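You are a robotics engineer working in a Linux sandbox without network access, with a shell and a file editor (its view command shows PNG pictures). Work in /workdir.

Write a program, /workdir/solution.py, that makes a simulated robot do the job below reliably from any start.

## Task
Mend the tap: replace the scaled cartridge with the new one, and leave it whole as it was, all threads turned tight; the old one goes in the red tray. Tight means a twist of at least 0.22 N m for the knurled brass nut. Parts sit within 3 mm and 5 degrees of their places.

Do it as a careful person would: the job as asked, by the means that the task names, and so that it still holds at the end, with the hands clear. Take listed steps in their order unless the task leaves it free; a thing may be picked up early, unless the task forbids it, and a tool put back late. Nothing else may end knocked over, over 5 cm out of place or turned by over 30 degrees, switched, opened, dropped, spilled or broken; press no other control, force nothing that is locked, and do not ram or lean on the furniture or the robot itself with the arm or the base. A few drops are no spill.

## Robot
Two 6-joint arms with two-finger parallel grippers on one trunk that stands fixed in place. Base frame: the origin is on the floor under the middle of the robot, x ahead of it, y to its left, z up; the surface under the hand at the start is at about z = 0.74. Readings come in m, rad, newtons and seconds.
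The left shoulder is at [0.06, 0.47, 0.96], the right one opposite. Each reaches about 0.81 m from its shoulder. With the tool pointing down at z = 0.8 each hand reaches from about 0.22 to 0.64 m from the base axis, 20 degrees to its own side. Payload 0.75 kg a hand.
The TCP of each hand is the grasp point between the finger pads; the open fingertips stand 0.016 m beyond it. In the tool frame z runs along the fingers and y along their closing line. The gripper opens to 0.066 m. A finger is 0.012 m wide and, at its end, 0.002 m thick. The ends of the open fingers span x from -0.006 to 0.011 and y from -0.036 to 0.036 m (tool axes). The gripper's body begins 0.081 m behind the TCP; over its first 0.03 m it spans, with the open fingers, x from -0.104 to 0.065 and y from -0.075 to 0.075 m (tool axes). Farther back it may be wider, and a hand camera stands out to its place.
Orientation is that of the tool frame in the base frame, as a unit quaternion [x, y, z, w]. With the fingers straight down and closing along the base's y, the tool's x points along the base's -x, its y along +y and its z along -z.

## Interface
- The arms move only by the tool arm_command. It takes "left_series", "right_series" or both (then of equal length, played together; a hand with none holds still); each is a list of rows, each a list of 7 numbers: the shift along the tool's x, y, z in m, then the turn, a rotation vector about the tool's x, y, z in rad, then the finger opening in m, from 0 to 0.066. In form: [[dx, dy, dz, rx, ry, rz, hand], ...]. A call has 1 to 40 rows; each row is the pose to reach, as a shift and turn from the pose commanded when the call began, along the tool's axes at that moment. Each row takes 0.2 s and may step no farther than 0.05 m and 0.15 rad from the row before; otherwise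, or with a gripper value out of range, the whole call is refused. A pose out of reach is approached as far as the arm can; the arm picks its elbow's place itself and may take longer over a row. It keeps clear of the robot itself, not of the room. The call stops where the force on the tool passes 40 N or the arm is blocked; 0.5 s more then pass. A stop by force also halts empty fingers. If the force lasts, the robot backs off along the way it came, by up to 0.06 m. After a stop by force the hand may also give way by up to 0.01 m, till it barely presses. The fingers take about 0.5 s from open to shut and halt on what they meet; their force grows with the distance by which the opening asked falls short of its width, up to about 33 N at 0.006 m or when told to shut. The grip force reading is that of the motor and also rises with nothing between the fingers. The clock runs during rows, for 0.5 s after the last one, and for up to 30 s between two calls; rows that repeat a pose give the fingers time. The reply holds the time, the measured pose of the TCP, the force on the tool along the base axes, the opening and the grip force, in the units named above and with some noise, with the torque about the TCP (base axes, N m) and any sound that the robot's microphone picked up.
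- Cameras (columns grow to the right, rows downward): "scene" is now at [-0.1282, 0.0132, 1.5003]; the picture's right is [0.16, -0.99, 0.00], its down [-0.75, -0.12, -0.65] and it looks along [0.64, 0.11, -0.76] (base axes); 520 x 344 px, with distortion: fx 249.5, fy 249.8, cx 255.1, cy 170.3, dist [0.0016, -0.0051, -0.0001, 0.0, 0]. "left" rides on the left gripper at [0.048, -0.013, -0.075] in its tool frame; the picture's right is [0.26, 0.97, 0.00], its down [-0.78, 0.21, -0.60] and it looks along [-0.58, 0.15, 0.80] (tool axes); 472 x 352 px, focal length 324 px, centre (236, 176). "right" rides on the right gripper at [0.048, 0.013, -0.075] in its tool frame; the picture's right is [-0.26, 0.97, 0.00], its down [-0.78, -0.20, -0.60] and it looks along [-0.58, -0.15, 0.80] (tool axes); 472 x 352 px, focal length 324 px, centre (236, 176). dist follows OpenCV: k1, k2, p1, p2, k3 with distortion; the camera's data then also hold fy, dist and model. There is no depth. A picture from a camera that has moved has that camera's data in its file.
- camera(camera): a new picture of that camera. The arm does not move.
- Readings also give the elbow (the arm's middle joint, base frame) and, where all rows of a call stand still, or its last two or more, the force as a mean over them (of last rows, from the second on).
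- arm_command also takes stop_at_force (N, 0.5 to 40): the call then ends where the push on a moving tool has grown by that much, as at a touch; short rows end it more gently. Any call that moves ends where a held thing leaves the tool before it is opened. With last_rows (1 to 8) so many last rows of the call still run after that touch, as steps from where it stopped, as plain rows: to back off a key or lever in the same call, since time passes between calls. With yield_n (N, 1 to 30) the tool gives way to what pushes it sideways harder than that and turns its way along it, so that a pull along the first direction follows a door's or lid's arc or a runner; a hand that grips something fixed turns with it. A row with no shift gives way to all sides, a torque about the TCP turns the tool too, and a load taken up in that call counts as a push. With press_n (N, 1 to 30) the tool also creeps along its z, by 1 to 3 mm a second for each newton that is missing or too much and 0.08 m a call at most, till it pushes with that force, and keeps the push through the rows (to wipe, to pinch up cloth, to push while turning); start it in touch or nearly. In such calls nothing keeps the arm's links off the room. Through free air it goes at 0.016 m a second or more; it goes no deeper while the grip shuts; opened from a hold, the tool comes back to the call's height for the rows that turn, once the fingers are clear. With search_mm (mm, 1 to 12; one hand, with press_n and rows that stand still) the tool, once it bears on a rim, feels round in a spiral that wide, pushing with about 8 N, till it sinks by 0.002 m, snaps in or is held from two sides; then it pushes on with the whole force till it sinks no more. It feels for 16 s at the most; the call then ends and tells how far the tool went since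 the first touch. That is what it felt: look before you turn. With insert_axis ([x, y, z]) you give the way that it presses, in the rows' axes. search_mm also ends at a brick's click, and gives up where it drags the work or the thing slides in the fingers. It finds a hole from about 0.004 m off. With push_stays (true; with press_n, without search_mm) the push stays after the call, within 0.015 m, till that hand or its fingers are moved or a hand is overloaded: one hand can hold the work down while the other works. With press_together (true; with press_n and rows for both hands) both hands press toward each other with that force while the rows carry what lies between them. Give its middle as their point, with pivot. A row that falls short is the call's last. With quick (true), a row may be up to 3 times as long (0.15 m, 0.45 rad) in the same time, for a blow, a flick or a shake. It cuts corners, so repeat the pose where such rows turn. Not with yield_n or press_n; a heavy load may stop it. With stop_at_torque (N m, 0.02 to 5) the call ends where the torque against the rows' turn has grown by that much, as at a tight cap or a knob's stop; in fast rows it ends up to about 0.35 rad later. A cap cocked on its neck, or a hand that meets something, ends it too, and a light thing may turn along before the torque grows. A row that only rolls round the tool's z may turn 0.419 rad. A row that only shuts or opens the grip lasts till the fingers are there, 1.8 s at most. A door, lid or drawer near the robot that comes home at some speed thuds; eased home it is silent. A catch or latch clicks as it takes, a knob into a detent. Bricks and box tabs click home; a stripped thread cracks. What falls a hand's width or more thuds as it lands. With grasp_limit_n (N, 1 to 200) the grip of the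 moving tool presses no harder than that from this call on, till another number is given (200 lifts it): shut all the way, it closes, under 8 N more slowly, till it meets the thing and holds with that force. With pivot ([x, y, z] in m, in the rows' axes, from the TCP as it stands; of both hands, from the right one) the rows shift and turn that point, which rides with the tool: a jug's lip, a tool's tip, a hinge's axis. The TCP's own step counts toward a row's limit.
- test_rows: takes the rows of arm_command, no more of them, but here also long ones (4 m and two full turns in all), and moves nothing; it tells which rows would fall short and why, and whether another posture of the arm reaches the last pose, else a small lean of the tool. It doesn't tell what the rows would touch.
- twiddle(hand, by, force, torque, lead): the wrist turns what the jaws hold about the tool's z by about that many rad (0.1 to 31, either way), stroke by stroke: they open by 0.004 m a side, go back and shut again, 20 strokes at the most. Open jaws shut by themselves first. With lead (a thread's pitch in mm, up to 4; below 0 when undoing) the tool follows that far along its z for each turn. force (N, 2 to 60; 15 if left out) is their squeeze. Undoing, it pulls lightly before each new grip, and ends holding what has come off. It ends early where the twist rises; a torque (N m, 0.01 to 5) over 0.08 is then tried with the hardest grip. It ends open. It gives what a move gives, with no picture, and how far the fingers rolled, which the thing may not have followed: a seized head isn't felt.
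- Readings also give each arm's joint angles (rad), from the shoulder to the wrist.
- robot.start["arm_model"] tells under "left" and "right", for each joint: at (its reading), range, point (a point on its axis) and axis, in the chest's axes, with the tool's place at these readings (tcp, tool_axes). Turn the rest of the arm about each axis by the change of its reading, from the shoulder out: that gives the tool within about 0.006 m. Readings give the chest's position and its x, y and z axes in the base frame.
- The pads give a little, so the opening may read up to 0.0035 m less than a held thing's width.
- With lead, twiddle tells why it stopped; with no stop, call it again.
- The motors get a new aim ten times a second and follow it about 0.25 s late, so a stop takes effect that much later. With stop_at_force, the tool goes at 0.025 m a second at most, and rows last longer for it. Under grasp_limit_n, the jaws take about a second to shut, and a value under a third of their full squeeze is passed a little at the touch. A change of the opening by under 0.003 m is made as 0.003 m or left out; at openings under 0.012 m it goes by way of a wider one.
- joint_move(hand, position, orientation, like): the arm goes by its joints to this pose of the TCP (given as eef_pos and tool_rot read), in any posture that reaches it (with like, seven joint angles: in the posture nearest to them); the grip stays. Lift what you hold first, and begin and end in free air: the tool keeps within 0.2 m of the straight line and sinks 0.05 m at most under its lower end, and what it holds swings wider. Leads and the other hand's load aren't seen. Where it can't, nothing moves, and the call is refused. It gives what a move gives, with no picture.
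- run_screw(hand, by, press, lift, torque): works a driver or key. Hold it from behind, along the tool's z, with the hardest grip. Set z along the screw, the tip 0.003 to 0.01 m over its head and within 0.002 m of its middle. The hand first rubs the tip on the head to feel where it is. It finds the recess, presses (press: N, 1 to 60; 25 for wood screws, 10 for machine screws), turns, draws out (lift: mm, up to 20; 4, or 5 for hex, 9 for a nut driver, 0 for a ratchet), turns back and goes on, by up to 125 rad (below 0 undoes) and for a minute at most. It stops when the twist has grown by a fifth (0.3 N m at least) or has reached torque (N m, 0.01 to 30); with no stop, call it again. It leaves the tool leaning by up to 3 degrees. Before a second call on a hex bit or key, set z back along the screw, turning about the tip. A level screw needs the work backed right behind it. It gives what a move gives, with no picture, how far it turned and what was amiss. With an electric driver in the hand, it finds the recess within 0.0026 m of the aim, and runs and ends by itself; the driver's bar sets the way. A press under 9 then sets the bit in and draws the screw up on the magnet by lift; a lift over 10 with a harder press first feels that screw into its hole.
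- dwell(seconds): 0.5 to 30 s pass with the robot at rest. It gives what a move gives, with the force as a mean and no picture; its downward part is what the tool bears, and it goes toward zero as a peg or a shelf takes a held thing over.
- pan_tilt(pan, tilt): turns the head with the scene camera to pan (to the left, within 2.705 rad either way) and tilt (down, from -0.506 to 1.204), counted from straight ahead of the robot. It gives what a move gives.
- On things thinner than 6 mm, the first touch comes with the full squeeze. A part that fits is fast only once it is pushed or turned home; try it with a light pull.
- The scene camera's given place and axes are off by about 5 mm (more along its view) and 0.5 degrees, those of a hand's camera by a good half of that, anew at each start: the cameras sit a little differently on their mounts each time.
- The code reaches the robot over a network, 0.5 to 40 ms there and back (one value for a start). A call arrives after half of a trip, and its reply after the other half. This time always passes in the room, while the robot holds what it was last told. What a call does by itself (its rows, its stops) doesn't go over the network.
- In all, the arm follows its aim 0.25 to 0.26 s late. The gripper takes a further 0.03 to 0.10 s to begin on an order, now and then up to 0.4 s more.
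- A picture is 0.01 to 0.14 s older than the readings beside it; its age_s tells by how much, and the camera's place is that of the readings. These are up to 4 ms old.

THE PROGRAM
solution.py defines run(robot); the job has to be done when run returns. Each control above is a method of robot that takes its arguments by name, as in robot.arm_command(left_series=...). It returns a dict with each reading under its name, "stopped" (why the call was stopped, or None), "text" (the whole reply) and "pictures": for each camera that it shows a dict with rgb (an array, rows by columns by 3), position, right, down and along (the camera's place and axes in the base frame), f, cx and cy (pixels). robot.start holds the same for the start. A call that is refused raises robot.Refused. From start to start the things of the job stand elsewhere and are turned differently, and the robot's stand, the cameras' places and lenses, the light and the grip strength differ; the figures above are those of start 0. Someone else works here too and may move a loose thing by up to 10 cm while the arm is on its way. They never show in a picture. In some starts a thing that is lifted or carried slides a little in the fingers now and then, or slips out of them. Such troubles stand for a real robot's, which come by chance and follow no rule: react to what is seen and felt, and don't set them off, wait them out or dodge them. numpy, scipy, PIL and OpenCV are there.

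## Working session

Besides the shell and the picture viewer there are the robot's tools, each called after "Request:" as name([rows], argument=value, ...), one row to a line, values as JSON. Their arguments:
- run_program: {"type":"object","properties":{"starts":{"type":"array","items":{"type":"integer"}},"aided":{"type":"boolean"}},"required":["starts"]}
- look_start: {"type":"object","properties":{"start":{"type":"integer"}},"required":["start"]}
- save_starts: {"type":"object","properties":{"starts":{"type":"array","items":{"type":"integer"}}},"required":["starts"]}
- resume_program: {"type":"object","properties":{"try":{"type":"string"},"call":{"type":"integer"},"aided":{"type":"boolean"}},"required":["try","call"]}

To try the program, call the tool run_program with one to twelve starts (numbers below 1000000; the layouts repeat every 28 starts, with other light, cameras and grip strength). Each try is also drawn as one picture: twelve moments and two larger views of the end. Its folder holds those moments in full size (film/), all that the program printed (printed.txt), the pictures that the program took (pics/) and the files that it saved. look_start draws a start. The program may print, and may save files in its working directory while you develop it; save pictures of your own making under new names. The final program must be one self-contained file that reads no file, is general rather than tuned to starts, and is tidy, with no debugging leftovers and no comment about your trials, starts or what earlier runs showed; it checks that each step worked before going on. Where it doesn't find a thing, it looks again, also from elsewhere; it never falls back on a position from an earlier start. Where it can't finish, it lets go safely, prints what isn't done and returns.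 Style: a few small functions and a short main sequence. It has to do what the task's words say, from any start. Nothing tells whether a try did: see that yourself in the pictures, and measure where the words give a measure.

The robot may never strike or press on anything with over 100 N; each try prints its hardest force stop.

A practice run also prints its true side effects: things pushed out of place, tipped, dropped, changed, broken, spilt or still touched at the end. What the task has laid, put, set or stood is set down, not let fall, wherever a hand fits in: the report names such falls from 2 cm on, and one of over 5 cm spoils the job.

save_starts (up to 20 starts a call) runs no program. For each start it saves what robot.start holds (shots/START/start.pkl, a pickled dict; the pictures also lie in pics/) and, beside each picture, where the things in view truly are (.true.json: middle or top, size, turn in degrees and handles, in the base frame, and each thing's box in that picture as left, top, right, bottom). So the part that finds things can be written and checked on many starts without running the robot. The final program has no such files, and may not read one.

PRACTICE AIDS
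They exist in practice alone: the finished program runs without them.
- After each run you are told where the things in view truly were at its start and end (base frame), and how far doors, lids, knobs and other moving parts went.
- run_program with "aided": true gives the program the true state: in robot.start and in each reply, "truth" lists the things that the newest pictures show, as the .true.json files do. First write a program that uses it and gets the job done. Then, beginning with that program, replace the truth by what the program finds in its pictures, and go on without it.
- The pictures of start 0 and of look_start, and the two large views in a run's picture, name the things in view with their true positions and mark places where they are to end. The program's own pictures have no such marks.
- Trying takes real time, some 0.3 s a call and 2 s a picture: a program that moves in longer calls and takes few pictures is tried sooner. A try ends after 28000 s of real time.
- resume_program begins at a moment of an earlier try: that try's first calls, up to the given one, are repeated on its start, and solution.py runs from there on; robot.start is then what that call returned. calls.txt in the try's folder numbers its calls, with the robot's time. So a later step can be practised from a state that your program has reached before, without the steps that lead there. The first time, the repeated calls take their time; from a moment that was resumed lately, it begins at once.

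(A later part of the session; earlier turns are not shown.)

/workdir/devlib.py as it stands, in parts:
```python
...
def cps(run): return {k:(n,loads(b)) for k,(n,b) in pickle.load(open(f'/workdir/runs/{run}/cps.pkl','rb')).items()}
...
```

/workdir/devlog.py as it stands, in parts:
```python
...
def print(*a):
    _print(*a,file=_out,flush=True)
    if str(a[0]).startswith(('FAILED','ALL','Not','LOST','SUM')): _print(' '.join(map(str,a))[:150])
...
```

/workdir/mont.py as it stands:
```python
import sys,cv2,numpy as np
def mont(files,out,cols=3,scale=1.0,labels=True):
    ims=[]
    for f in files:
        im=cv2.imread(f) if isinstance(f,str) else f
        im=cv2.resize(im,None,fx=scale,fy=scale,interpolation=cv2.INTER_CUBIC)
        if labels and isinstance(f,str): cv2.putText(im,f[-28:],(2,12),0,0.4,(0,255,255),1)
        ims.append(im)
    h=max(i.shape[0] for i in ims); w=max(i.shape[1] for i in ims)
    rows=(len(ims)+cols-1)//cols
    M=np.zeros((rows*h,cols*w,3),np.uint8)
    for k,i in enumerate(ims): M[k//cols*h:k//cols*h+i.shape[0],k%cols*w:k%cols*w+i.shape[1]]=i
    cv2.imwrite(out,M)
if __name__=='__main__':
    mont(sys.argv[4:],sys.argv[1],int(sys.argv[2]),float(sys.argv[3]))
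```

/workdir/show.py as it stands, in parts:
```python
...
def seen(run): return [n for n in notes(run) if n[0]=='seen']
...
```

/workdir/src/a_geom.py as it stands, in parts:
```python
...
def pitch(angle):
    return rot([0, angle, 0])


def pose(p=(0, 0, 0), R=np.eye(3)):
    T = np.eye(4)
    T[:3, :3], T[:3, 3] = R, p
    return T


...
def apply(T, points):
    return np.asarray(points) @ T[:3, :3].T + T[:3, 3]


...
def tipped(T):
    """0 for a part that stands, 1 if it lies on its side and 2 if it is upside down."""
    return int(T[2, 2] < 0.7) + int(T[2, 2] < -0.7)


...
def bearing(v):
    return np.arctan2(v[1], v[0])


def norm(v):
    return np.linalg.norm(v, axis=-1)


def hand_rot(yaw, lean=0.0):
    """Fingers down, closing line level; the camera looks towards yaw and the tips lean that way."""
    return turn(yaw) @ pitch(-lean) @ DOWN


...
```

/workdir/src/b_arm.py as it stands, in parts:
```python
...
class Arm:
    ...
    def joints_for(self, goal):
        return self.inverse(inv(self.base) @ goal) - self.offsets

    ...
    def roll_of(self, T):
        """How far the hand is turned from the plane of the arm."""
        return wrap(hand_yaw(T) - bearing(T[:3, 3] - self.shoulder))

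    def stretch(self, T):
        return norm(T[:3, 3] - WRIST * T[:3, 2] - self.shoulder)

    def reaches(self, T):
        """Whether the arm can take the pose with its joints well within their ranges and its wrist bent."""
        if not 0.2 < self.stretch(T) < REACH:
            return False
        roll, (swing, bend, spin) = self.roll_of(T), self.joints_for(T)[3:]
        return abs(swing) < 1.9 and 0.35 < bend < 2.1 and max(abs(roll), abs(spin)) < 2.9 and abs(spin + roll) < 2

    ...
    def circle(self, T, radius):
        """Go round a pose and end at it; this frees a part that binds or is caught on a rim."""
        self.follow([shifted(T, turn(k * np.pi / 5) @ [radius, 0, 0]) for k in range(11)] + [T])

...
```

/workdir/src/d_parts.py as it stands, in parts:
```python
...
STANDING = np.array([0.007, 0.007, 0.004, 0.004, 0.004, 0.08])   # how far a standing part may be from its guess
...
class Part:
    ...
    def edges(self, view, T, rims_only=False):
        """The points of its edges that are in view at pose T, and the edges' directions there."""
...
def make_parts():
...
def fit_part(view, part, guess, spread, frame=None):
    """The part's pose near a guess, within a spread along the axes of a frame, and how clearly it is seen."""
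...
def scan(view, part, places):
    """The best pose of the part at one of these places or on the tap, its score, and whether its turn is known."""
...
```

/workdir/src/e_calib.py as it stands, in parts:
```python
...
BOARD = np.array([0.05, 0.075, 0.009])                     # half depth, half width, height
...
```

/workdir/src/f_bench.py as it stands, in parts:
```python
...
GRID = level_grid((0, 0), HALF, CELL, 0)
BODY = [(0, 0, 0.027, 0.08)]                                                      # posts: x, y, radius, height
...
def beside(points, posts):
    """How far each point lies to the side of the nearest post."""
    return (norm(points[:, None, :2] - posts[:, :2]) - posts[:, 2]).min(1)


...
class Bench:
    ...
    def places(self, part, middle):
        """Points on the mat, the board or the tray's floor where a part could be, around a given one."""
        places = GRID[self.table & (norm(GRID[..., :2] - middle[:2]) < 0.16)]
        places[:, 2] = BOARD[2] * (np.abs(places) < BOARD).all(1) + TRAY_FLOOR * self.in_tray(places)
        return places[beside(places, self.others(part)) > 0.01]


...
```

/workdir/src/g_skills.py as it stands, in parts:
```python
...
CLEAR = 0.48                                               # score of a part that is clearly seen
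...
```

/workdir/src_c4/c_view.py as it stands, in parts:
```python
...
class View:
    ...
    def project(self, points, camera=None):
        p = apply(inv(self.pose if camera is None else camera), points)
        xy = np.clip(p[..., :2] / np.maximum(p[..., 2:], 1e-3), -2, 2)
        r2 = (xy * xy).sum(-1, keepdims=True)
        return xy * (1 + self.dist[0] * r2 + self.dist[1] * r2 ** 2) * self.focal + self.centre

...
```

```bash
cd /workdir && cat src/g_skills.py; cat exp3.py devlog.py mk.py devlib.py show.py ed.py
```

```text
# ---------------------------------------------------------------- finding, taking and placing a part

STAND_OFF = 0.045                                          # the hand looks at a part from this far back
CLEAR = 0.48                                               # score of a part that is clearly seen
TRIM = np.repeat([0.012, 0.06], 3)


def see(arm, part):
    """Correct the pose of a standing part by a picture from where the hand is. False if it is not there."""
    view = arm.look()
    fits = [fit_part(view, part, part.pose, spread) for spread in (STANDING, TILTED)]
    T, score = fits[int(fits[1][1] > fits[0][1] + 0.04)]
    arm.robot.seen('see', arm, part, view, part.pose, T, score)  # DEV
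    if score > CLEAR:
        part.pose = T
    return score > CLEAR


def see_in_hand(arm):
    """Correct the pose of the part in the fingers by a picture; it may have slid or swung. False if it is not seen."""
    view, hand, part = arm.look(), arm.pose, arm.part
    frame = pose(hand[:3, 3] + 0.006 * hand[:3, 2], hand_rot(hand_yaw(hand)))
    fits = [fit_part(view, part, hand @ arm.hold, IN_HAND * share, frame) for share in (0.15, 1, 2.5)]
    if max(score for _, score in fits) < CLEAR:
        swings = np.outer(np.r_[-5:0, 1:6], [0, 0, 0, 0, 0.33, 0]) + [0, 0, 0.006, 0, 0, 0]
        fits += [fit_part(view, part, T, IN_HAND * 1.8, frame) for T in nudged(hand @ arm.hold, frame, swings)]
    T, score = fits[np.argmax([score - 0.05 * min(k, 3) for k, (_, score) in enumerate(fits)])]
    arm.robot.seen(f'hand {[round(float(f[1]), 2) for f in fits]}', arm, part, view, hand @ arm.hold, T, score)  # DEV
    if score > 0.8 * CLEAR:
        arm.hold = inv(hand) @ T
    return score > 0.8 * CLEAR


def search(bench, part, target):
    """Look for a part near a place and on the tap, from several sides."""
    arm = bench.take_arm(bench.arm_for(target))
    arm.set_grip(OPEN)
    for side in (0, 2.0, -2.0, 1.0, -1.0):
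        T = view_pose(arm, target + 0.02 * UP, bearing(target - arm.shoulder) + side, 0.28)
        if arm.reaches(T) and clearance(apply(T, hand_points(OPEN)), bench.posts(part)) > 0.015:
            arm.travel(T)
            view = arm.look()
            T, score, sure = scan(view, part, bench.places(part, target))
            arm.robot.seen(f'scan {sure}', arm, part, view, part.pose, T, score)  # DEV
            if score > CLEAR and sure:
                part.pose, part.known = T, True
                return


def locate(bench, part):
    """Make sure that the part's pose is known: look where it was last, and then farther afield."""
    if not part.known:
        bench.survey()
    last = part.pose[:3, 3] * [1, 1, 0]
    for target in last + [(0, 0, 0), (0, 0.17, 0), (0, -0.17, 0), (0.14, 0, 0), (-0.12, 0, 0), (0, 0.32, 0), (0, -0.32, 0)]:
        if not part.known and cells(bench.table, target):
            search(bench, part, target)
    if not part.known:
        raise Failed(f'the {part.name} is not to be found')


def slide(arm, T, heights):
    """Step the hand through heights above pose T, trimming the aim so that no load pushes it off that line.

    After each step it yields the height asked for and the height reached.
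    """
    trim = np.zeros(6)
    for height in heights:
        arm.follow([pose(T[:3, 3] + height * UP + trim[:3], rot(trim[3:]) @ T[:3, :3])])
        error = gap(arm.pose, T)
        trim = np.clip(trim + 0.5 * error * [1, 1, 0, 1, 1, 1], -TRIM, TRIM)
        st(arm, f'  slide {height * 1000:.0f} trim{(trim[:2] * 1000).round(1)}', T)  # DEV
        yield height, -error[2]


def settle(arm, T):
    for _ in slide(arm, T, [0] * 4):
        if norm(gap(arm.pose, T)[:2]) < 0.0008:
            break


def shut_on(arm, part):
    arm.set_grip(0)
    st(arm, 'shut')  # DEV
    if abs(arm.width - part.span(part.pose)) > 0.003:
        raise Lost
    arm.part, arm.hold, arm.held_width = part, inv(arm.pose) @ part.pose, arm.width
    arm.hold[1, 3] = 0


def take(arm, part, grasp):
    """Go down on the part, looking on the way, and shut the fingers on it."""
    def target():
        if not see(arm, part):
            raise Lost
        return part.gripped() @ grasp

    arm.set_grip(opening(part.span(part.pose)))
    arm.travel(arm.leant(backed(part.gripped() @ grasp, STAND_OFF)))
    T = target()
    arm.go(arm.leant(shifted(T, 0.022 * UP)), step=0.008)
    if any(reached > asked + 0.009 for asked, reached in slide(arm, T, (0.014, 0.006, 0))):
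        raise Lost
    T = target()
    if norm(gap(arm.pose, T)[:3] * [1, 1, 0.4]) > 0.0012:
        settle(arm, T)
    shut_on(arm, part)
    return T


def clear_spout(arm):
    """Slide a part that stands close by the spout out from under it."""
    middle = apply(arm.pose @ arm.hold, arm.part.middle)
    away = (middle - [np.clip(middle[0], SPOUT[-1][0], 0), 0, 0]) * [1, 1, 0]
    lack = SPOUT[-1][2] + arm.part.radius + 0.014 - norm(away)
    if lack > 0 and middle[2] < 0.05:
        arm.go(shifted(arm.pose, away / norm(away) * lack + 0.002 * UP), step=0.004)


def lift(arm):
    """Draw the part straight up. As long as it binds, circle the hand under a slowly growing pull."""
    start, height, lead = arm.pose, 0, 0.009
    for _ in range(16):
        T = shifted(start, (height + lead) * UP)
        arm.circle(T, 0.008) if lead > 0.01 else arm.follow([T])
        gain = arm.pose[2, 3] - start[2, 3] - height
        st(arm, f'  slide {(height + lead) * 1000:.0f} lift', start)  # DEV
        height, lead = height + gain, min(lead + 0.004 * (gain < 0.003), 0.029)
        if height > (0.026 if start[2, 3] > 0.08 else 0.012):
            arm.go(raised(shifted(start, height * UP), HOVER), step=0.008)
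            return
    raise Lost


def lower(arm, goal, force):
    """Lower the held part onto a pose till it snaps in or bears with this force; how far above it it stays."""
    T = goal @ inv(arm.hold)
    before = arm.pose[2, 3] - T[2, 3]
    heights = np.r_[np.arange(before - 0.008, 0.016, -0.008), np.arange(min(before - 0.003, 0.013), -0.035, -0.003)]
    for asked, reached in slide(arm, T, heights):
        if (arm.heard('snap') or arm.reply['stopped'] or reached - asked > 0.0014 * force + 0.006
                or arm.force[2] > force + 6 * (before - reached > 0.001)):
            break
        before = reached
    return reached


def leave(arm, part):
    """Open the fingers, draw back and look. False if the part is not where it was let go."""
    arm.let_go()
    arm.go(arm.leant(backed(arm.pose, STAND_OFF)), step=0.012)
    part.known = see(arm, part)
    arm.hover(arm.pose)
    return part.known


def set_down(arm, goal):
    """Put the held part on the table or in the tray. False if it is still held."""
    part = arm.part
    arm.hover(goal @ inv(arm.hold))
    hold, seen = arm.hold, see_in_hand(arm)
    T = goal @ inv(arm.hold)
    if norm(gap(hold, arm.hold)[3:]) > 0.25 or not arm.reaches(T):
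        return False
    arm.go(shifted(T, (0.022 if seen else 0.06) * UP), step=0.015)
    if lower(arm, goal, 8) > 0.009 and seen:
        lift(arm)
        return False
    part.pose = shifted(goal, gap(T, arm.pose)[:3])
    leave(arm, part)
    return True


def put_aside(bench, *wishes):
    for _ in range(3):
        bench.survey()
        if set_down(bench.arm, plan_spot(bench, bench.arm, wishes)):
            return
    raise Failed(f'the {bench.arm.part.name} cannot be set down')


def pick_up(bench, part, goal=None, keyed=True):
    """Lift the part with a grasp that also serves at the goal if there is one; returns the pose to put it in."""
    plan = plan_grasp(bench, part, part.gripped(), goal, keyed) or plan_grasp(bench, part, part.gripped())
    if plan is None:
        raise Failed(f'the {part.name} is out of reach')
    arm, grasp, end = plan
    take(bench.take_arm(arm), part, grasp)
    clear_spout(arm)
    lift(arm)
    return end


def find(bench, part):
    """Make sure that the part's pose is known; if it has fallen over, raise it by quarter turns."""
    locate(bench, part)
    if tipped(part.pose):
        pick_up(bench, part)
        put_aside(bench)
        part.known = False
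        raise Lost


# ---------------------------------------------------------------- the steps of the job

def put_at_hand(bench, part):
    """Stand the held part where the main arm can take it to the tap, or at least reach it."""
    near = lambda spot, distance: bench.main.distance(spot[:3, 3]) < distance
    put_aside(bench, lambda spot: near(spot, 0.56) and plan_grasp(bench, part, spot, part.seat, part.keyed),
              lambda spot: near(spot, 0.64))


def take_off(bench, part):
    """Lift a part off the tap and stand it on the mat."""
    find(bench, part)
    if on_tap(part.pose):
        pick_up(bench, part)
        put_at_hand(bench, part)
    return part.known and not on_tap(part.pose)


def in_tray(bench, part):
    bench.find_tray()
    return part.known and bench.in_tray(apply(part.pose, part.middle))


def discard(bench, part):
    """Stand the old cartridge in the red tray."""
    def target():
        inward = (bench.arm.shoulder - bench.tray) * [1, 1, 0]
        return bench.tray + inward / norm(inward) * np.clip(norm(inward) - 0.68, 0, 0.012)

    locate(bench, part)
    if in_tray(bench, part):
        return True
    find(bench, part)
    pick_up(bench, part, pose(target()), False)
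    arm = bench.arm
    for _ in range(3):
        goal = facing(arm, part, target(), inv(arm.hold))
        if effort(arm, goal @ inv(arm.hold)) < np.inf:
            arm.hover(goal @ inv(arm.hold))
            bench.find_tray()
            if norm(target() - goal[:3, 3]) < 0.012 and set_down(arm, goal):
                return in_tray(bench, part)
    onward = lambda limit: lambda spot: plan_grasp(bench, part, spot, pose(target()), False, limit)
    put_aside(bench, onward(1.5), onward(np.inf))
    return False


def check_tray(bench, part):
    """With the hands clear, see that the old cartridge still stands in the tray."""
    bench.arm.travel(bench.arm.rest)
    view = bench.picture()
    part.known &= part.colour(view.colours(view.project(apply(part.pose, part.top)))).mean() > 0.4
    print('check tray', part.colour(view.colours(view.project(apply(part.pose, part.top)))).mean())  # DEV
    return discard(bench, part)


def insert(arm, part, end):
    """Push the held part home on the tap. False if it does not go in."""
    arm.hover(end @ inv(arm.hold))
    if not see_in_hand(arm):
        return False
    T = end @ inv(arm.hold)
    if effort(arm, T) == np.inf or T[2, 2] > -0.96:
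        return False
    arm.go(raised(T, HOVER + 0.012), raised(T, HOVER + 0.003), step=0.008)
    for radius in (0.003, 0.005):
        above = lower(arm, end, 10)
        if above < 0.0025:
            break
        arm.circle(shifted(T, (above - 0.004) * UP), radius)
        st(arm, 'wiggle', T)  # DEV
    if arm.heard('snap') or lower(arm, end, part.push if above < 0.025 else 10) < 0.005:
        return True
    lift(arm)
    return False


def put_on(bench, part):
    """Put a part in its place on the tap; the nut is only laid on its thread."""
    find(bench, part)
    end = pick_up(bench, part, shifted(part.seat, part.travel * UP), part.keyed)
    if end is None or not insert(bench.arm, part, end):
        put_at_hand(bench, part)
        return False
    part.pose = end
    return leave(bench.arm, part) and seated(part, part.travel)


def seated(part, height=0.0):
    return part.pose[2, 2] > np.cos(0.06) and norm(part.pose[:3, 3] - part.seat[:3, 3] - height * UP) < 0.003


STROKE = 2.6                                               # the wrist rolls this far to either side


def grip_nut(arm, nut, side):
    """Take the nut with the hand upright and the wrist at one end of its stroke."""
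    nut.pose = pose(nut.pose[2, 3] * UP)
    return take(arm, nut, pose((nut.grip + 0.006) * UP, hand_rot(bearing(-arm.shoulder) + side * STROKE)))


def grip_again(arm, nut, T):
    arm.part = None
    arm.set_grip(OPEN)
    arm.roll(arm.joints_for(T)[5] - arm.aim[5], 0.3)
    settle(arm, T)
    shut_on(arm, nut)


def unscrew(bench, nut):
    """Turn the nut until a light pull lifts it."""
    find(bench, nut)
    if not on_tap(nut.pose):
        return True
    arm = bench.take_arm(bench.main)
    T = grip_nut(arm, nut, -1)
    for stroke in range(8):
        arm.roll(-0.3, 0.05)
        st(arm, 'break')  # DEV
        arm.roll(0.3 - 2 * STROKE, 0.2)
        st(arm, 'stroke')  # DEV
        if stroke >= 3:
            held = arm.pose
            arm.go(shifted(held, 0.012 * UP), step=0.004)
            st(arm, 'pull', held)  # DEV
            free = arm.pose[2, 3] - held[2, 3] > 0.006
            arm.go(shifted(held, -0.002 * UP), step=0.004)
            st(arm, 'back', held)  # DEV
            if free:
                nut.pose = shifted(nut.seat, nut.travel * UP)
                return leave(arm, nut)
        grip_again(arm, nut, T)
    raise Failed('the nut does not come off')


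def tighten(bench, nut):
    """Screw the nut down, pressing lightly, and tighten it in small steps."""
    find(bench, nut)
    if not on_tap(nut.pose):
        persist(bench, put_on, nut)
    arm = bench.take_arm(bench.main)
    T = grip_nut(arm, nut, 1)
    for stroke in range(8):
        arm.follow([shifted(T, -0.005 * UP)])
        st(arm, 'press', T)  # DEV
        free = arm.roll(2 * STROKE, 0.1 if stroke < 2 else 0.06, stop_at_torque=0.22)
        st(arm, 'stroke', T)  # DEV
        if not free:
            break
        grip_again(arm, nut, shifted(T, -0.001 * min(stroke + 1, 4) * UP))
    for _ in range(20):
        arm.roll(0.012, 0.1)
        st(arm, 'tight', T)  # DEV
        if arm.torque[2] > 0.42:
            break
    twist = arm.torque[2]
    arm.part = None
    arm.set_grip(OPEN)
    nut.pose = nut.seat
    if leave(arm, nut) and seated(nut):
        return twist > 0.3
    persist(bench, unscrew, nut)
    persist(bench, put_on, nut)
    return False


def persist(bench, step, part):
    """Do a step until it has checked out, looking for the part anew whenever it is lost."""
    for _ in range(8):
        print('STEP', step.__name__, part.name)  # DEV
        try:
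            if step(bench, part):
                return
        except Lost:
            arm = bench.arm
            st(arm, 'LOST')  # DEV
            bench.robot.cp(f'lost{bench.robot.n}', bench)  # DEV
            if arm.part:
                part.pose = upright(arm.pose @ arm.hold)
            part.known = False
            arm.let_go()
            arm.hover(arm.pose)
    raise Failed('it went wrong each time')


def steps_of(bench):
    lever, shroud, nut, old, new = bench.parts
    return [(take_off, lever), (take_off, shroud), (unscrew, nut), (take_off, nut), (discard, old),
            (put_on, new), (put_on, nut), (tighten, nut), (put_on, shroud), (put_on, lever), (check_tray, old)]
def main(robot):
    if RESUME[0]:
        bench=robot.resume(); TAP[0]=bench.TAP
    else:
        bench=Bench(robot); bench.set_up(); bench.k=0
        true_part(robot,bench.parts[0]); bench.TAP=TAP[0]
    try:
        for k,(step,part) in enumerate(steps_of(bench)):
            if k<bench.k: continue
            bench.k=k; robot.cp(f's{k}',bench)
            persist(bench,step,part)
        print('ALL DONE')
    except Failed as e:
        print('FAILED',e)
    bench.arm.travel(bench.arm.rest)
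    bench.picture()
    print('SUM',[l.split(None,1)[1].strip() for l in open('log.txt') if l.startswith('STEP')].__len__(),'steps',sum('wiggle' in l for l in open('log.txt')),'wiggles')

import pickle as _pk, base64 as _b64, io as _io
np.set_printoptions(precision=4,suppress=True,linewidth=220)
_out=open('log.txt','w'); _print=print
def print(*a):
    _print(*a,file=_out,flush=True)
    if str(a[0]).startswith(('FAILED','ALL','Not','LOST','SUM')): _print(' '.join(map(str,a))[:150])
class Logged:
    """dev only: records every call and reply"""
    def __init__(s, robot):
        s._r = robot; s.start = robot.start; s.Refused = robot.Refused
        s.log = [('start', {}, robot.start)]; s.cps = {}; s.n = RESUME[0]
    def __getattr__(s, name):
        f = getattr(s._r, name)
        def call(**kw):
            r = f(**kw); s.log.append((name, kw, r)); s.n += 1; return r
        return call
    def note(s, *a): s.log.append(('note', {}, s.dumps(a)))
    def seen(s, tag, arm, part, view, guess, T, score):
        tru = true_part(s, part)
        v = copy.copy(view); v.rgb = v.rgb.astype(np.uint8)
        s.note('seen', tag, arm.side, part.name, v, arm.pose, arm.width, guess, T, score, tru)
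        if T is None: print('   SEEN', tag, part.name, 'nothing', s.n); return
        o = f'   SEEN {tag} {part.name} {score:.2f} p{(T[:3,3]*1000).round(1)} yaw{np.degrees(bearing(T[:3,0])):.1f} tilt{np.degrees(T[:2,2]).round(1)} moved{((T-guess)[:3,3]*1000).round(1)}'
        if tru is not None: o += f' TRUTHERR{((T[:3,3]-tru[0][:3,3])*1000).round(1)} {np.degrees(wrap(bearing(T[:3,0])-bearing(tru[0][:3,0]))):.0f} truetilt {tru[1]}'
        print(o, 'call', s.n)
    def dumps(s, state):
        f = _io.BytesIO(); p = _pk.Pickler(f)
        def pid(o):
            if o is s: return 'robot'
            if isinstance(o, (type, type(st))) and o.__name__ in globals() and globals()[o.__name__] is o and o.__module__ == Logged.__module__: return o.__name__
        p.persistent_id = pid; p.dump(state); return f.getvalue()
    def cp(s, name, state):
        s.cps[name] = (s.n, s.dumps(state)); print('CP', name, s.n)
    def resume(s):
        u = _pk.Unpickler(_io.BytesIO(_b64.b64decode(RESUME[1])))
        u.persistent_load = lambda k: s if k == 'robot' else globals()[k]
        return u.load()
    def save(s): _pk.dump(s.log, open('log.pkl', 'wb')); _pk.dump(s.cps, open('cps.pkl', 'wb'))
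def st(a,tag='',goal=None):
    T=a.pose
    o=f"{tag} t{a.reply['t']} p{(T[:3,3]*1000).round(1)} tilt{np.degrees(T[:2,2]).round(1)} yaw{np.degrees(wrap(hand_yaw(T))):.1f} F{a.force.round(1)} M{a.torque.round(2)} w{a.width*1000:.1f} ff{a.reply[a.side+'_finger_force']}"
    if goal is not None: o+=f" err{((T[:3,3]-goal[:3,3])*1000).round(1)} {np.degrees(rotvec(T[:3,:3]@goal[:3,:3].T)).round(1)}"
    extra=[l for l in a.reply['text'].split('\n') if not l.startswith(('t:','left_','right_','chest','head pan','left joints','right joints','stops so far'))]
    print(o,*extra)
def run(robot):
    robot = Logged(robot)
    try: main(robot)
    finally: robot.save()
TAP=[None]
NAMES={'lever':('tap lever',(-0.034,0,0.0125)),'shroud':('chrome shroud',(0,0,0.0205)),'nut':('knurled brass nut',(0,0,0.0155)),'old cartridge':('scaled cartridge',(-0.0015,0,0.034)),'new cartridge':('new cartridge',(-0.0015,0,0.034))}
def true_part(robot,part):
    th=[r['truth'] for n,kw,r in robot.log if n!='note' and 'truth' in r]
    if not th: return None
    if TAP[0] is None:
        for T in th:
            d={t['name']:t for t in T if 'centre' in t}
            if 'chrome shroud' in d and 'tap lever' in d:
                TAP[0]=pose([*d['chrome shroud']['centre'][:2],0.74],turn(np.radians(d['tap lever']['yaw']+90))); break
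    name,off=NAMES[part.name]
    t=[t for t in th[-1] if t['name']==name and 'centre' in t]
    if not t or TAP[0] is None: return None
    return inv(TAP[0])@pose(t[0]['centre'],turn(np.radians(t[0]['yaw']+90)))@pose(-np.array(off)),t[0]['tilt']
import sys,glob,pickle,base64
exp=sys.argv[1]
src=''.join(open(f).read() for f in sorted(glob.glob('/workdir/src/*.py')))
res=(0,'')
if len(sys.argv)>2:
    n,b=pickle.load(open(f'/workdir/runs/{sys.argv[2]}/cps.pkl','rb'))[sys.argv[3]]
    res=(n,base64.b64encode(b).decode()); print('resume',sys.argv[2],'call',n,len(b))
out=src+f'\nRESUME={res!r}\n'+open('/workdir/devlog.py').read()+open(exp).read()
compile(out,'solution.py','exec')
open('/workdir/solution.py','w').write(out)
import glob,pickle,sys,io
for f in sorted(glob.glob('/workdir/src/*.py')): exec(compile(open(f).read(),f,'exec'))
from mont import mont
np.set_printoptions(precision=4,suppress=True,linewidth=220)
class Fake:
    def __init__(s,start): s.start=start
def load(run): return pickle.load(open(f'/workdir/runs/{run}/log.pkl','rb'))
def loads(b):
    u=pickle.Unpickler(io.BytesIO(b)); u.persistent_load=lambda k: None if k=='robot' else globals()[k]; return u.load()
def notes(run): return [loads(r) for n,kw,r in load(run) if n=='note']
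def cps(run): return {k:(n,loads(b)) for k,(n,b) in pickle.load(open(f'/workdir/runs/{run}/cps.pkl','rb')).items()}
def views(run,arms=None):
    """every hand picture of a run, with true pose, tool pose, width and the next truth"""
    L=[l for l in load(run) if l[0]!='note']
    if arms is None:
        arms=list(cps(run).values())[-1][1]
        if not isinstance(arms,list): arms=arms.arms
    out=[]
    for k,(n,kw,r) in enumerate(L):
        if 'left_eef_pos' in r:
            for a in arms: a.read(r)
        if n=='camera' and kw['camera']!='scene':
            a=[a for a in arms if a.side==kw['camera']][0]
            class R: camera=lambda s,camera:r
            a.robot=R(); v=a.look(); v.tool=a.true_pose(v.q); v.width=a.width; v.side=a.side; v.k=k
            v.truth={t['name']:t for t in r.get('truth',[]) if 'centre' in t}; out.append(v)
    return out
def circle(r,z,n=72,c=(0,0)):
    t=np.linspace(0,2*np.pi,n); return np.c_[c[0]+r*np.cos(t),c[1]+r*np.sin(t),np.full(n,z)]
def crop(v,centre,half,scale,lines=(),dots=(),gamma=1.0):
    c=np.round(v.project(np.array(centre,float))).astype(int)
    M=np.array([[scale,0,scale*(half-c[0])],[0,scale,scale*(half-c[1])]],float)
    im=cv2.warpAffine(255*(v.rgb[...,::-1]/255)**gamma,M,(int(2*half*scale),)*2,flags=cv2.INTER_CUBIC).clip(0,255).astype(np.uint8).copy()
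    cols=[(0,255,0),(255,0,255),(255,255,0),(0,0,255),(0,255,255),(255,128,0)]
    for i,l in enumerate(lines):
        for p in v.project(np.array(l,float)):
            cv2.circle(im,tuple(np.round((M@np.r_[p,1])*8).astype(int).tolist()),6,cols[i%6],-1,cv2.LINE_AA,3)
    for i,l in enumerate(dots):
        for p in l: cv2.circle(im,tuple(np.round((M@np.r_[p,1])*8).astype(int).tolist()),8,cols[(i+3)%6],-1,cv2.LINE_AA,3)
    return im
from devlib import *
def seen(run): return [n for n in notes(run) if n[0]=='seen']
def img(n,label=''):
    im=np.ascontiguousarray(n[4].rgb[...,::-1]).astype(np.uint8); cv2.putText(im,f'{label} {n[1][:10]} {n[3]} {n[9]:.2f}',(2,14),0,0.5,(0,255,255),1); return im
if __name__=='__main__':
    ims=[]
    for a in sys.argv[2:]:
        run,ks=a.split(':'); S=seen(run)
        ims+=[img(S[int(k)],k) for k in ks.split(',')]
    mont(ims,sys.argv[1],3)
import os; os.chdir('/workdir')
def sub(f,a,b,n=1):
    f=f if os.path.exists(f) else 'src/'+[g for g in os.listdir('src') if g.startswith(f)][0]
    s=open(f).read(); assert a in s,(f,a); open(f,'w').write(s.replace(a,b) if n==0 else s.replace(a,b,n))
```

```bash
cd /workdir && ls runs | tail -30 && cat > t30.py <<'EOF'
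from devlib import *
for run in ['026_start8','026_start13','026_start12']:
    C=cps(run); n,b=list(C.values())[-1]
    for arm in b.arms:
        for yaw in (0,1,-1,2.5,-2.5):
            T=pose([0,0,0.13],hand_rot(bearing(-arm.shoulder)+yaw))
            print(run,arm.side,yaw,round(arm.roll_of(T),2),arm.joints_for(T).round(2),arm.reaches(T),round(arm.stretch(T),3))
EOF
OMP_NUM_THREADS=1 python3 t30.py
```

```text
016_start0
017_start0
018_start0
019_start0
020_start0
021_start0
022_start0
023_start0
024_start0
024_start1
024_start2
024_start3
024_start4
024_start5
025_start1
025_start2
025_start4
025_start6
025_start7
025_start8
026_start12
026_start13
026_start15
026_start16
026_start21
026_start25
026_start8
026_start9
027_start25
028_start25
026_start8 left 0 0.0 [-0.79  0.85  0.85  0.05  1.44  0.05] True 0.574
026_start8 left 1 1.0 [-0.79  0.85  0.85  0.05  1.44 -0.95] True 0.574
026_start8 left -1 -1.0 [-0.79  0.85  0.85  0.05  1.44  1.05] True 0.574
026_start8 left 2.5 2.5 [-0.79  0.85  0.85  0.05  1.44 -2.45] True 0.574
026_start8 left -2.5 -2.5 [-0.79  0.85  0.85  0.05  1.44  2.55] True 0.574
026_start8 right 0 0.0 [ 0.95  1.12  0.37 -0.02  1.64 -0.01] False 0.69
026_start8 right 1 1.0 [ 0.95  1.12  0.37 -0.02  1.64 -1.01] False 0.69
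026_start8 right -1 -1.0 [ 0.95  1.12  0.37 -0.02  1.64  0.99] False 0.69
026_start8 right 2.5 2.5 [ 0.95  1.12  0.37 -0.02  1.64 -2.51] False 0.69
026_start8 right -2.5 -2.5 [ 0.95  1.12  0.37 -0.02  1.64  2.49] False 0.69
026_start13 left 0 0.0 [-0.99  1.11  0.37  0.    1.66  0.  ] False 0.64
026_start13 left 1 1.0 [-0.99  1.11  0.37  0.    1.66 -1.  ] False 0.64
026_start13 left -1 -1.0 [-0.99  1.11  0.37  0.    1.66  1.  ] False 0.64
026_start13 left 2.5 2.5 [-0.99  1.11  0.37  0.    1.66 -2.5 ] False 0.64
026_start13 left -2.5 -2.5 [-0.99  1.11  0.37  0.    1.66  2.5 ] False 0.64
026_start13 right 0 0.0 [ 0.87  0.74  1.07 -0.08  1.35 -0.  ] True 0.55
026_start13 right 1 1.0 [ 0.87  0.74  1.07 -0.08  1.35 -1.  ] True 0.55
026_start13 right -1 -1.0 [ 0.87  0.74  1.07 -0.08  1.35  1.  ] True 0.55
026_start13 right 2.5 2.5 [ 0.87  0.74  1.07 -0.08  1.35 -2.5 ] True 0.55
026_start13 right -2.5 -2.5 [ 0.87  0.74  1.07 -0.08  1.35  2.5 ] True 0.55
026_start12 left 0 0.0 [-1.03  1.14  0.37  0.    1.63  0.  ] False 0.81
026_start12 left 1 1.0 [-1.03  1.14  0.37  0.    1.63 -1.  ] False 0.81
026_start12 left -1 -1.0 [-1.03  1.14  0.37  0.    1.63  1.  ] False 0.81
026_start12 left 2.5 2.5 [-1.03  1.14  0.37  0.    1.63 -2.5 ] False 0.81
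026_start12 left -2.5 -2.5 [-1.03  1.14  0.37  0.    1.63  2.5 ] False 0.81
026_start12 right 0 0.0 [ 0.55  0.53  1.44 -0.    1.21  0.06] True 0.495
026_start12 right 1 1.0 [ 0.55  0.53  1.44 -0.    1.21 -0.94] True 0.495
026_start12 right -1 -1.0 [ 0.55  0.53  1.44 -0.    1.21  1.06] True 0.495
026_start12 right 2.5 2.5 [ 0.55  0.53  1.44 -0.    1.21 -2.44] True 0.495
026_start12 right -2.5 -2.5 [ 0.55  0.53  1.44 -0.    1.21  2.56] True 0.495
```

```bash
cd /workdir && cat > t31.py <<'EOF'
from show import *
import time
for run in sys.argv[1:]:
    S=seen(run); C=cps(run); n,b=list(C.values())[-1]
    b.parts_old=b.parts; new=make_parts()
    for p,o in zip(new,b.parts): p.pose,p.known=o.pose,o.known
    b.parts=new
    for k,s in enumerate(S):
        if not s[1].startswith('scan'): continue
        part=[p for p in new if p.name==s[3]][0]
        v=s[4]; v.rgb=v.rgb.astype(np.float32)
        target=s[7][:3,3]*[1,1,0]
        # target: where the camera looks
        t=time.process_time()
        pl=b.places(part,target)
        pl=GRID[b.table&(norm(GRID[...,:2]-target[:2])<0.16)]; pl[:,2]=BOARD[2]*(np.abs(pl)<BOARD).all(1); pl=pl[beside(pl,np.array(BODY))>0.01]
        T,score,sure=scan(v,part,pl)
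        tru=s[10]
        print(run,k,s[3],'old %.2f'%s[9],'new %.2f'%score,sure,None if T is None else ((T[:3,3]*1000).round(0),tipped(T)),'true',None if tru is None else ((tru[0][:3,3]*1000).round(0),tru[1]),'%.1fs'%(time.process_time()-t))
EOF
OMP_NUM_THREADS=1 python3 t31.py 026_start16 026_start25 026_start12 025_start2 2>&1 | tail -80
```

```text
026_start25 48 new cartridge old 0.00 new 0.00 False None true None 0.2s
026_start25 49 new cartridge old 0.00 new 0.00 False None true None 0.3s
026_start25 50 new cartridge old 0.00 new 0.00 False None true None 0.2s
026_start25 51 new cartridge old 0.00 new 0.00 False None true None 0.4s
026_start25 52 new cartridge old 0.00 new 0.00 False None true None 0.4s
026_start25 53 new cartridge old 0.00 new 0.00 False None true None 0.3s
026_start25 54 new cartridge old 0.00 new 0.00 False None true None 0.2s
026_start25 55 new cartridge old 0.00 new 0.00 False None true None 0.4s
026_start25 56 new cartridge old 0.00 new 0.00 False None true None 0.2s
026_start25 57 new cartridge old 0.00 new 0.00 False None true None 0.2s
026_start25 58 new cartridge old 0.00 new 0.00 False None true None 0.3s
026_start25 59 new cartridge old 0.00 new 0.00 False None true None 0.4s
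026_start25 60 new cartridge old 0.00 new 0.00 False None true None 0.2s
026_start25 61 new cartridge old 0.00 new 0.00 False None true None 0.4s
026_start25 62 new cartridge old 0.00 new 0.00 False None true None 0.4s
026_start25 63 new cartridge old 0.00 new 0.00 False None true None 0.4s
026_start25 64 new cartridge old 0.00 new 0.00 False None true None 0.3s
026_start25 65 new cartridge old 0.00 new 0.00 False None true None 0.4s
026_start25 66 new cartridge old 0.00 new 0.00 False None true None 0.3s
026_start25 67 new cartridge old 0.00 new 0.00 False None true None 0.3s
026_start25 68 new cartridge old 0.00 new 0.00 False None true None 0.2s
026_start25 69 new cartridge old 0.00 new 0.00 False None true None 0.3s
026_start25 70 new cartridge old 0.00 new 0.00 False None true None 0.2s
026_start25 71 new cartridge old 0.00 new 0.00 False None true None 0.4s
026_start25 72 new cartridge old 0.00 new 0.00 False None true None 0.4s
026_start25 73 new cartridge old 0.00 new 0.00 False None true None 0.3s
026_start25 74 new cartridge old 0.00 new 0.00 False None true None 0.2s
026_start25 75 new cartridge old 0.00 new 0.00 False None true None 0.4s
026_start25 76 new cartridge old 0.00 new 0.00 False None true None 0.2s
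026_start25 77 new cartridge old 0.00 new 0.00 False None true None 0.2s
026_start25 78 new cartridge old 0.00 new 0.00 False None true None 0.3s
026_start25 79 new cartridge old 0.00 new 0.00 False None true None 0.3s
026_start25 80 new cartridge old 0.00 new 0.00 False None true None 0.2s
026_start25 81 new cartridge old 0.00 new 0.00 False None true None 0.3s
026_start25 82 new cartridge old 0.00 new 0.00 False None true None 0.3s
026_start25 83 new cartridge old 0.00 new 0.00 False None true None 0.3s
026_start25 84 new cartridge old 0.00 new 0.00 False None true None 0.3s
026_start25 85 new cartridge old 0.00 new 0.00 False None true None 0.4s
026_start25 86 new cartridge old 0.00 new 0.00 False None true None 0.3s
026_start25 87 new cartridge old 0.00 new 0.00 False None true None 0.3s
026_start25 88 new cartridge old 0.00 new 0.00 False None true None 0.2s
026_start25 89 new cartridge old 0.00 new 0.00 False None true None 0.3s
026_start25 90 new cartridge old 0.00 new 0.00 False None true None 0.2s
026_start25 91 new cartridge old 0.00 new 0.00 False None true None 0.4s
026_start25 92 new cartridge old 0.00 new 0.00 False None true None 0.4s
026_start25 93 new cartridge old 0.00 new 0.00 False None true None 0.3s
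026_start25 94 new cartridge old 0.00 new 0.00 False None true None 0.2s
026_start25 95 new cartridge old 0.00 new 0.00 False None true None 0.4s
026_start25 96 new cartridge old 0.00 new 0.00 False None true None 0.2s
026_start25 97 new cartridge old 0.00 new 0.00 False None true None 0.2s
026_start25 98 new cartridge old 0.00 new 0.00 False None true None 0.3s
026_start25 99 new cartridge old 0.00 new 0.00 False None true None 0.4s
026_start25 100 new cartridge old 0.00 new 0.00 False None true None 0.2s
026_start25 101 new cartridge old 0.00 new 0.00 False None true None 0.3s
026_start25 102 new cartridge old 0.00 new 0.00 False None true None 0.4s
026_start25 103 new cartridge old 0.00 new 0.00 False None true None 0.3s
026_start25 104 new cartridge old 0.00 new 0.00 False None true None 0.3s
026_start25 105 new cartridge old 0.00 new 0.00 False None true None 0.4s
026_start25 106 new cartridge old 0.00 new 0.00 False None true None 0.3s
026_start25 107 new cartridge old 0.00 new 0.00 False None true None 0.4s
026_start25 108 new cartridge old 0.00 new 0.00 False None true None 0.2s
026_start25 109 new cartridge old 0.00 new 0.00 False None true None 0.3s
026_start25 110 new cartridge old 0.00 new 0.00 False None true None 0.2s
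026_start25 111 new cartridge old 0.00 new 0.00 False None true None 0.4s
026_start25 112 new cartridge old 0.00 new 0.00 False None true None 0.4s
026_start25 113 new cartridge old 0.00 new 0.00 False None true None 0.3s
026_start25 114 new cartridge old 0.00 new 0.00 False None true None 0.2s
026_start25 115 new cartridge old 0.00 new 0.00 False None true None 0.4s
026_start25 116 new cartridge old 0.00 new 0.00 False None true None 0.2s
026_start25 117 new cartridge old 0.00 new 0.00 False None true None 0.2s
026_start25 118 new cartridge old 0.00 new 0.00 False None true None 0.3s
026_start25 119 new cartridge old 0.00 new 0.00 False None true None 0.4s
026_start25 120 new cartridge old 0.00 new 0.00 False None true None 0.2s
026_start25 121 new cartridge old 0.00 new 0.00 False None true None 0.3s
026_start12 19 new cartridge old 0.00 new 0.82 True (array([70., 31.,  1.]), 0) true (array([72., 30.,  0.]), 0) 2.3s
026_start12 20 new cartridge old 0.78 new 0.78 True (array([72., 30., -0.]), 0) true (array([72., 30.,  0.]), 0) 2.3s
026_start12 22 new cartridge old 0.85 new 0.85 True (array([ 86., -33.,   2.]), 0) true (array([ 88., -33.,   0.]), 0) 2.1s
026_start12 25 new cartridge old 0.82 new 0.82 True (array([ 76., -27.,   1.]), 0) true (array([ 78., -27.,   0.]), 0) 2.1s
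025_start2 23 new cartridge old 0.79 new 0.79 True (array([ 84., -47.,  -1.]), 0) true (array([ 84., -47.,   0.]), 0) 2.5s
025_start2 30 nut old 0.93 new 0.93 True (array([ -55., -120.,    4.]), 0) true (array([ -52., -117.,    1.]), 0) 2.8s
```

```bash
cd /workdir && OMP_NUM_THREADS=1 python3 t31.py 026_start16 026_start25 2>&1 | grep -v 'new 0.00' | head -60
```

```text
026_start16 13 nut old 0.76 new 0.78 True (array([-3.,  1., 81.]), 0) true (array([-1.,  0., 78.]), 5) 3.8s
026_start16 22 new cartridge old 0.80 new 0.80 0 (array([-104., -150.,   -1.]), 0) true (array([-102., -151.,    0.]), 0) 2.2s
026_start16 23 new cartridge old 0.81 new 0.81 True (array([-102., -151.,   -0.]), 0) true (array([-102., -151.,    0.]), 0) 2.2s
026_start16 44 shroud old 0.36 new 0.46 True (array([-126.,  -36.,   41.]), 2) true (array([-129.,  -41.,    7.]), 90) 4.6s
026_start16 45 shroud old 0.33 new 0.64 True (array([-142.,  -50.,   25.]), 1) true (array([-129.,  -41.,    7.]), 90) 5.0s
026_start16 46 shroud old 0.31 new 0.61 True (array([-116.,  -28.,   20.]), 1) true (array([-129.,  -41.,    7.]), 90) 5.0s
026_start16 47 shroud old 0.36 new 0.62 True (array([-142.,  -52.,   27.]), 1) true (array([-129.,  -41.,    7.]), 90) 5.5s
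026_start16 48 shroud old 0.38 new 0.58 True (array([-115.,  -34.,   15.]), 1) true (array([-129.,  -41.,    7.]), 90) 5.1s
026_start16 49 shroud old 0.43 new 0.53 True (array([-112.,  -32.,   25.]), 1) true (array([-129.,  -41.,    7.]), 90) 4.4s
026_start16 50 shroud old 0.22 new 0.49 True (array([-60., -10.,  25.]), 1) true (array([-129.,  -41.,    7.]), 90) 2.7s
026_start16 51 shroud old 0.24 new 0.40 True (array([-174., -120.,   49.]), 1) true (array([-129.,  -41.,    7.]), 90) 4.1s
026_start16 52 shroud old 0.40 new 0.42 True (array([-37., -13.,  24.]), 1) true (array([-129.,  -41.,    7.]), 90) 4.3s
026_start16 53 shroud old 0.35 new 0.51 True (array([-112.,  -41.,   18.]), 1) true (array([-129.,  -41.,    7.]), 90) 5.1s
026_start16 54 shroud old 0.31 new 0.69 True (array([-117.,  -28.,   25.]), 1) true (array([-129.,  -41.,    7.]), 90) 5.3s
026_start16 55 shroud old 0.20 new 0.41 True (array([-178.,   11.,   19.]), 1) true (array([-129.,  -41.,    7.]), 90) 4.5s
026_start16 56 shroud old 0.17 new 0.35 True (array([-161., -162.,   13.]), 1) true (array([-129.,  -41.,    7.]), 90) 3.0s
026_start16 57 shroud old 0.27 new 0.61 True (array([-115.,  -30.,   25.]), 1) true (array([-129.,  -41.,    7.]), 90) 5.9s
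026_start16 58 shroud old 0.15 new 0.31 True (array([   7., -126.,   28.]), 1) true (array([-129.,  -41.,    7.]), 90) 4.0s
026_start16 59 shroud old 0.65 new 0.57 True (array([-114.,  -30.,   25.]), 1) true (array([-129.,  -41.,    7.]), 90) 4.7s
026_start16 62 shroud old 0.64 new 0.59 True (array([-27.,  74.,  24.]), 1) true (array([-129.,  -41.,    7.]), 90) 6.2s
026_start16 65 shroud old 0.62 new 0.57 True (array([-27.,  75.,  26.]), 1) true (array([-129.,  -41.,    7.]), 90) 6.7s
026_start16 68 shroud old 0.65 new 0.58 True (array([10., 34., 30.]), 1) true (array([-129.,  -41.,    7.]), 90) 5.9s
026_start16 71 shroud old 0.63 new 0.60 True (array([-27.,  75.,  26.]), 1) true (array([-129.,  -41.,    7.]), 90) 5.8s
026_start25 19 new cartridge old 0.80 new 0.80 True (array([-119.,  -18.,    0.]), 0) true (array([-118.,  -19.,    0.]), 0) 2.1s
```

```bash
cd /workdir && cat > t32.py <<'EOF'
from show import *
run=sys.argv[1]
S=seen(run); C=cps(run); n,b=list(C.values())[-1]
new=make_parts()
for p,o in zip(new,b.parts): p.pose,p.known=o.pose,o.known
b.parts=new
ims=[]
for k in map(int,sys.argv[2].split(',')):
    s=S[k]
    part=[p for p in new if p.name==s[3]][0]
    v=s[4]; v.rgb=v.rgb.astype(np.float32)
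    target=s[7][:3,3]*[1,1,0]
    pl=b.places(part,target)
    T,score,sure=scan(v,part,pl)
    im=np.ascontiguousarray(v.rgb[...,::-1]).astype(np.uint8)
    if T is not None:
        for p in v.project(apply(T,part.edges(v,T)[0])): cv2.circle(im,tuple(np.round(p).astype(int).tolist()),1,(0,255,0),-1)
    cv2.putText(im,f'{k} {score:.2f}',(2,14),0,0.5,(0,255,255),1); ims.append(im)
    print(k,score,None if T is None else (apply(T,part.middle),T[:3,2]))
mont(ims,'v/a.png',3)
EOF
OMP_NUM_THREADS=1 python3 t32.py 026_start16 44,45,46,47,50,54,59,62,68
```

```text
44 0.4600670349237848 (array([-0.126 , -0.0361,  0.0205]), array([ 0.0001,  0.0028, -1.    ]))
45 0.6375720574357766 (array([-0.1261, -0.037 ,  0.0247]), array([ 0.751 ,  0.6603, -0.0039]))
46 0.6102963723655028 (array([-0.1308, -0.0423,  0.0195]), array([-0.7397, -0.6729, -0.0013]))
47 0.6246245196169552 (array([-0.1267, -0.0388,  0.0265]), array([ 0.7675,  0.6411, -0.0023]))
50 0.48921278478544966 (array([-0.0606,  0.0106,  0.0265]), array([-0.018 ,  0.9978,  0.0631]))
54 0.690211035349991 (array([-0.1327, -0.0416,  0.0255]), array([-0.755 , -0.6557, -0.0001]))
59 0.5726331556681458 (array([-0.1299, -0.0432,  0.0252]), array([-0.7605, -0.6494,  0.0013]))
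62 0.5918699589327218 (array([-0.0273,  0.0537,  0.0243]), array([ 0.0007, -0.9999,  0.015 ]))
68 0.5757846464335101 (array([0.0104, 0.0549, 0.0296]), array([ 0.0272,  0.9996, -0.0044]))
```

View /workdir/v/a.png

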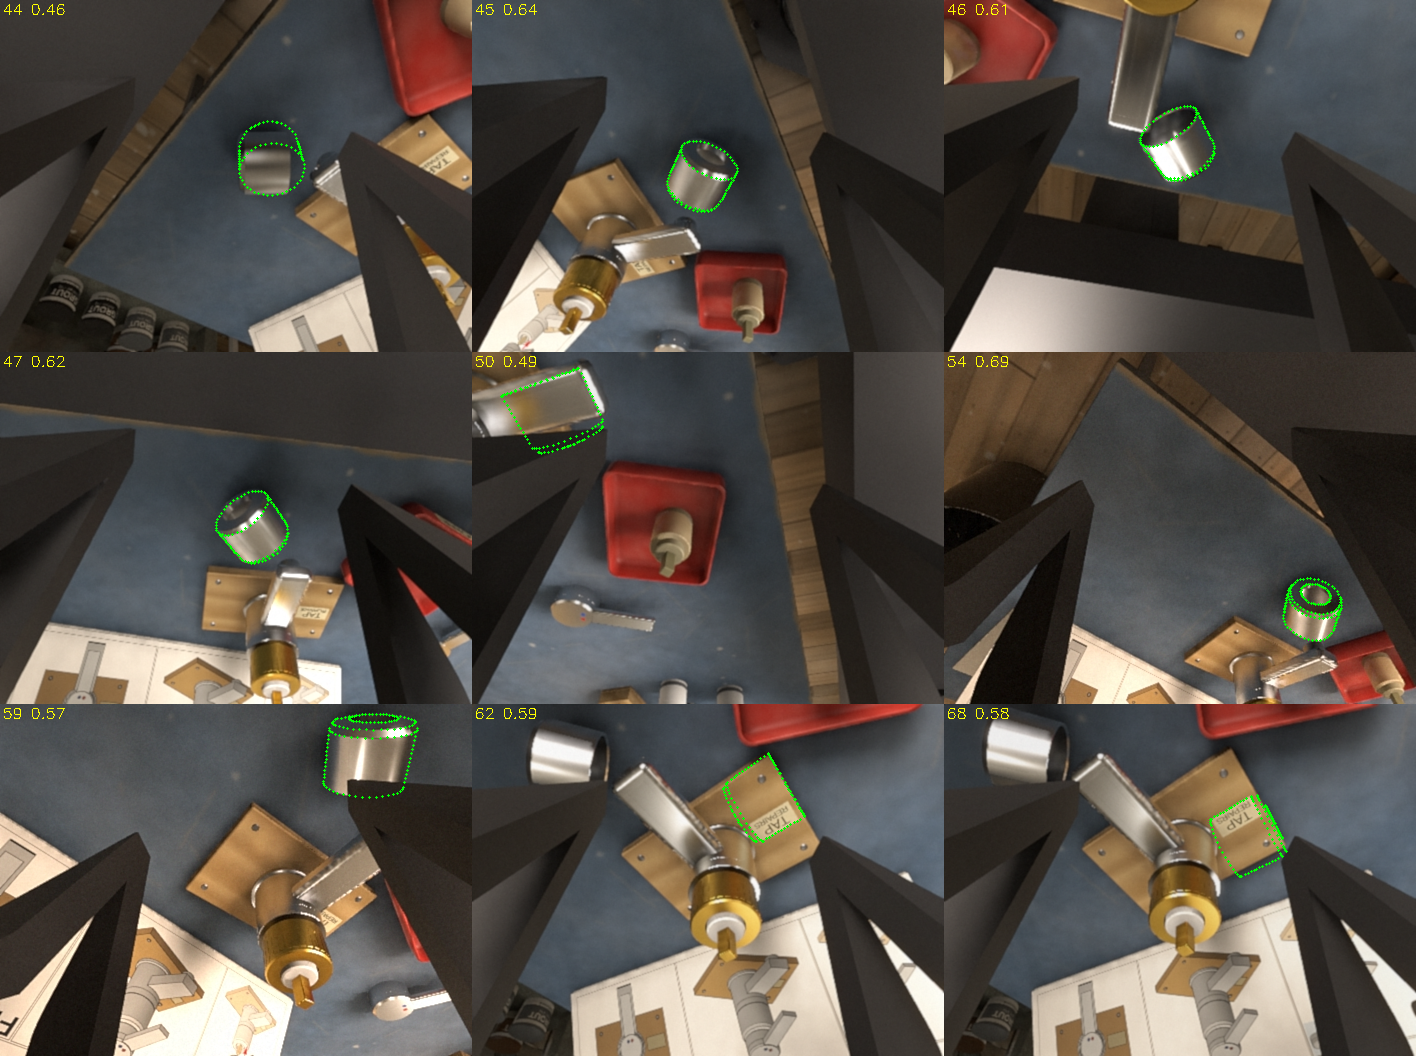

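```bash
cd /workdir && cat > t33.py <<'EOF'
from show import *
run=sys.argv[1]
S=seen(run); C=cps(run); n,b=list(C.values())[-1]
new=make_parts()
for p,o in zip(new,b.parts): p.pose,p.known=o.pose,o.known
b.parts=new
V=[];F=[]
for k in map(int,sys.argv[2].split(',')):
    s=S[k]
    part=[p for p in new if p.name==s[3]][0]
    v=s[4]; v.rgb=v.rgb.astype(np.float32); V.append(v)
    target=s[7][:3,3]*[1,1,0]
    T,score,sure=scan(v,part,b.places(part,target))
    if score>CLEAR: F+=[T,T@pose(2*part.middle,pitch(np.pi))]
for T in F:
    print(apply(T,part.middle),T[:3,2],np.round([fit_part(v,part,T,STANDING)[1] for v in V],2))
EOF
OMP_NUM_THREADS=1 python3 t33.py 026_start16 44,45,46,47,48,50,62,68
```

```text
[-0.1261 -0.037   0.0247] [ 0.751   0.6603 -0.0039] [ 0.46  0.68  0.44  0.67  0.36 -0.01  0.31  0.4 ]
[-0.1261 -0.037   0.0247] [-0.751  -0.6603  0.0039] [ 0.61  0.69  0.65  0.63  0.6  -0.01  0.49  0.54]
[-0.1308 -0.0423  0.0195] [-0.7397 -0.6729 -0.0013] [0.62 0.68 0.65 0.63 0.62 0.   0.45 0.53]
[-0.1308 -0.0423  0.0195] [0.7397 0.6729 0.0013] [0.46 0.65 0.44 0.66 0.37 0.   0.29 0.39]
[-0.1267 -0.0388  0.0265] [ 0.7675  0.6411 -0.0023] [0.45 0.68 0.45 0.67 0.36 0.   0.33 0.37]
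[-0.1267 -0.0388  0.0265] [-0.7675 -0.6411  0.0023] [ 0.61  0.69  0.65  0.63  0.63 -0.02  0.49  0.53]
[-0.1308 -0.0472  0.0147] [-0.7832 -0.6218 -0.001 ] [0.62 0.67 0.62 0.63 0.62 0.   0.35 0.47]
[-0.1308 -0.0472  0.0147] [0.7832 0.6218 0.001 ] [0.42 0.47 0.42 0.66 0.37 0.   0.27 0.39]
[-0.0606  0.0106  0.0265] [-0.018   0.9978  0.0631] [0.12 0.14 0.12 0.18 0.05 0.54 0.08 0.03]
[-0.0606  0.0106  0.0265] [ 0.018  -0.9978 -0.0631] [0.08 0.09 0.48 0.22 0.04 0.6  0.09 0.11]
[-0.0273  0.0537  0.0243] [ 0.0007 -0.9999  0.015 ] [0.35 0.17 0.17 0.16 0.13 0.17 0.63 0.6 ]
[-0.0273  0.0537  0.0243] [-0.0007  0.9999 -0.015 ] [0.45 0.14 0.19 0.21 0.15 0.16 0.58 0.53]
[0.0104 0.0549 0.0296] [ 0.0272  0.9996 -0.0044] [0.45 0.22 0.   0.3  0.04 0.21 0.47 0.63]
[0.0104 0.0549 0.0296] [-0.0272 -0.9996  0.0044] [0.44 0.26 0.   0.23 0.07 0.13 0.42 0.5 ]
```

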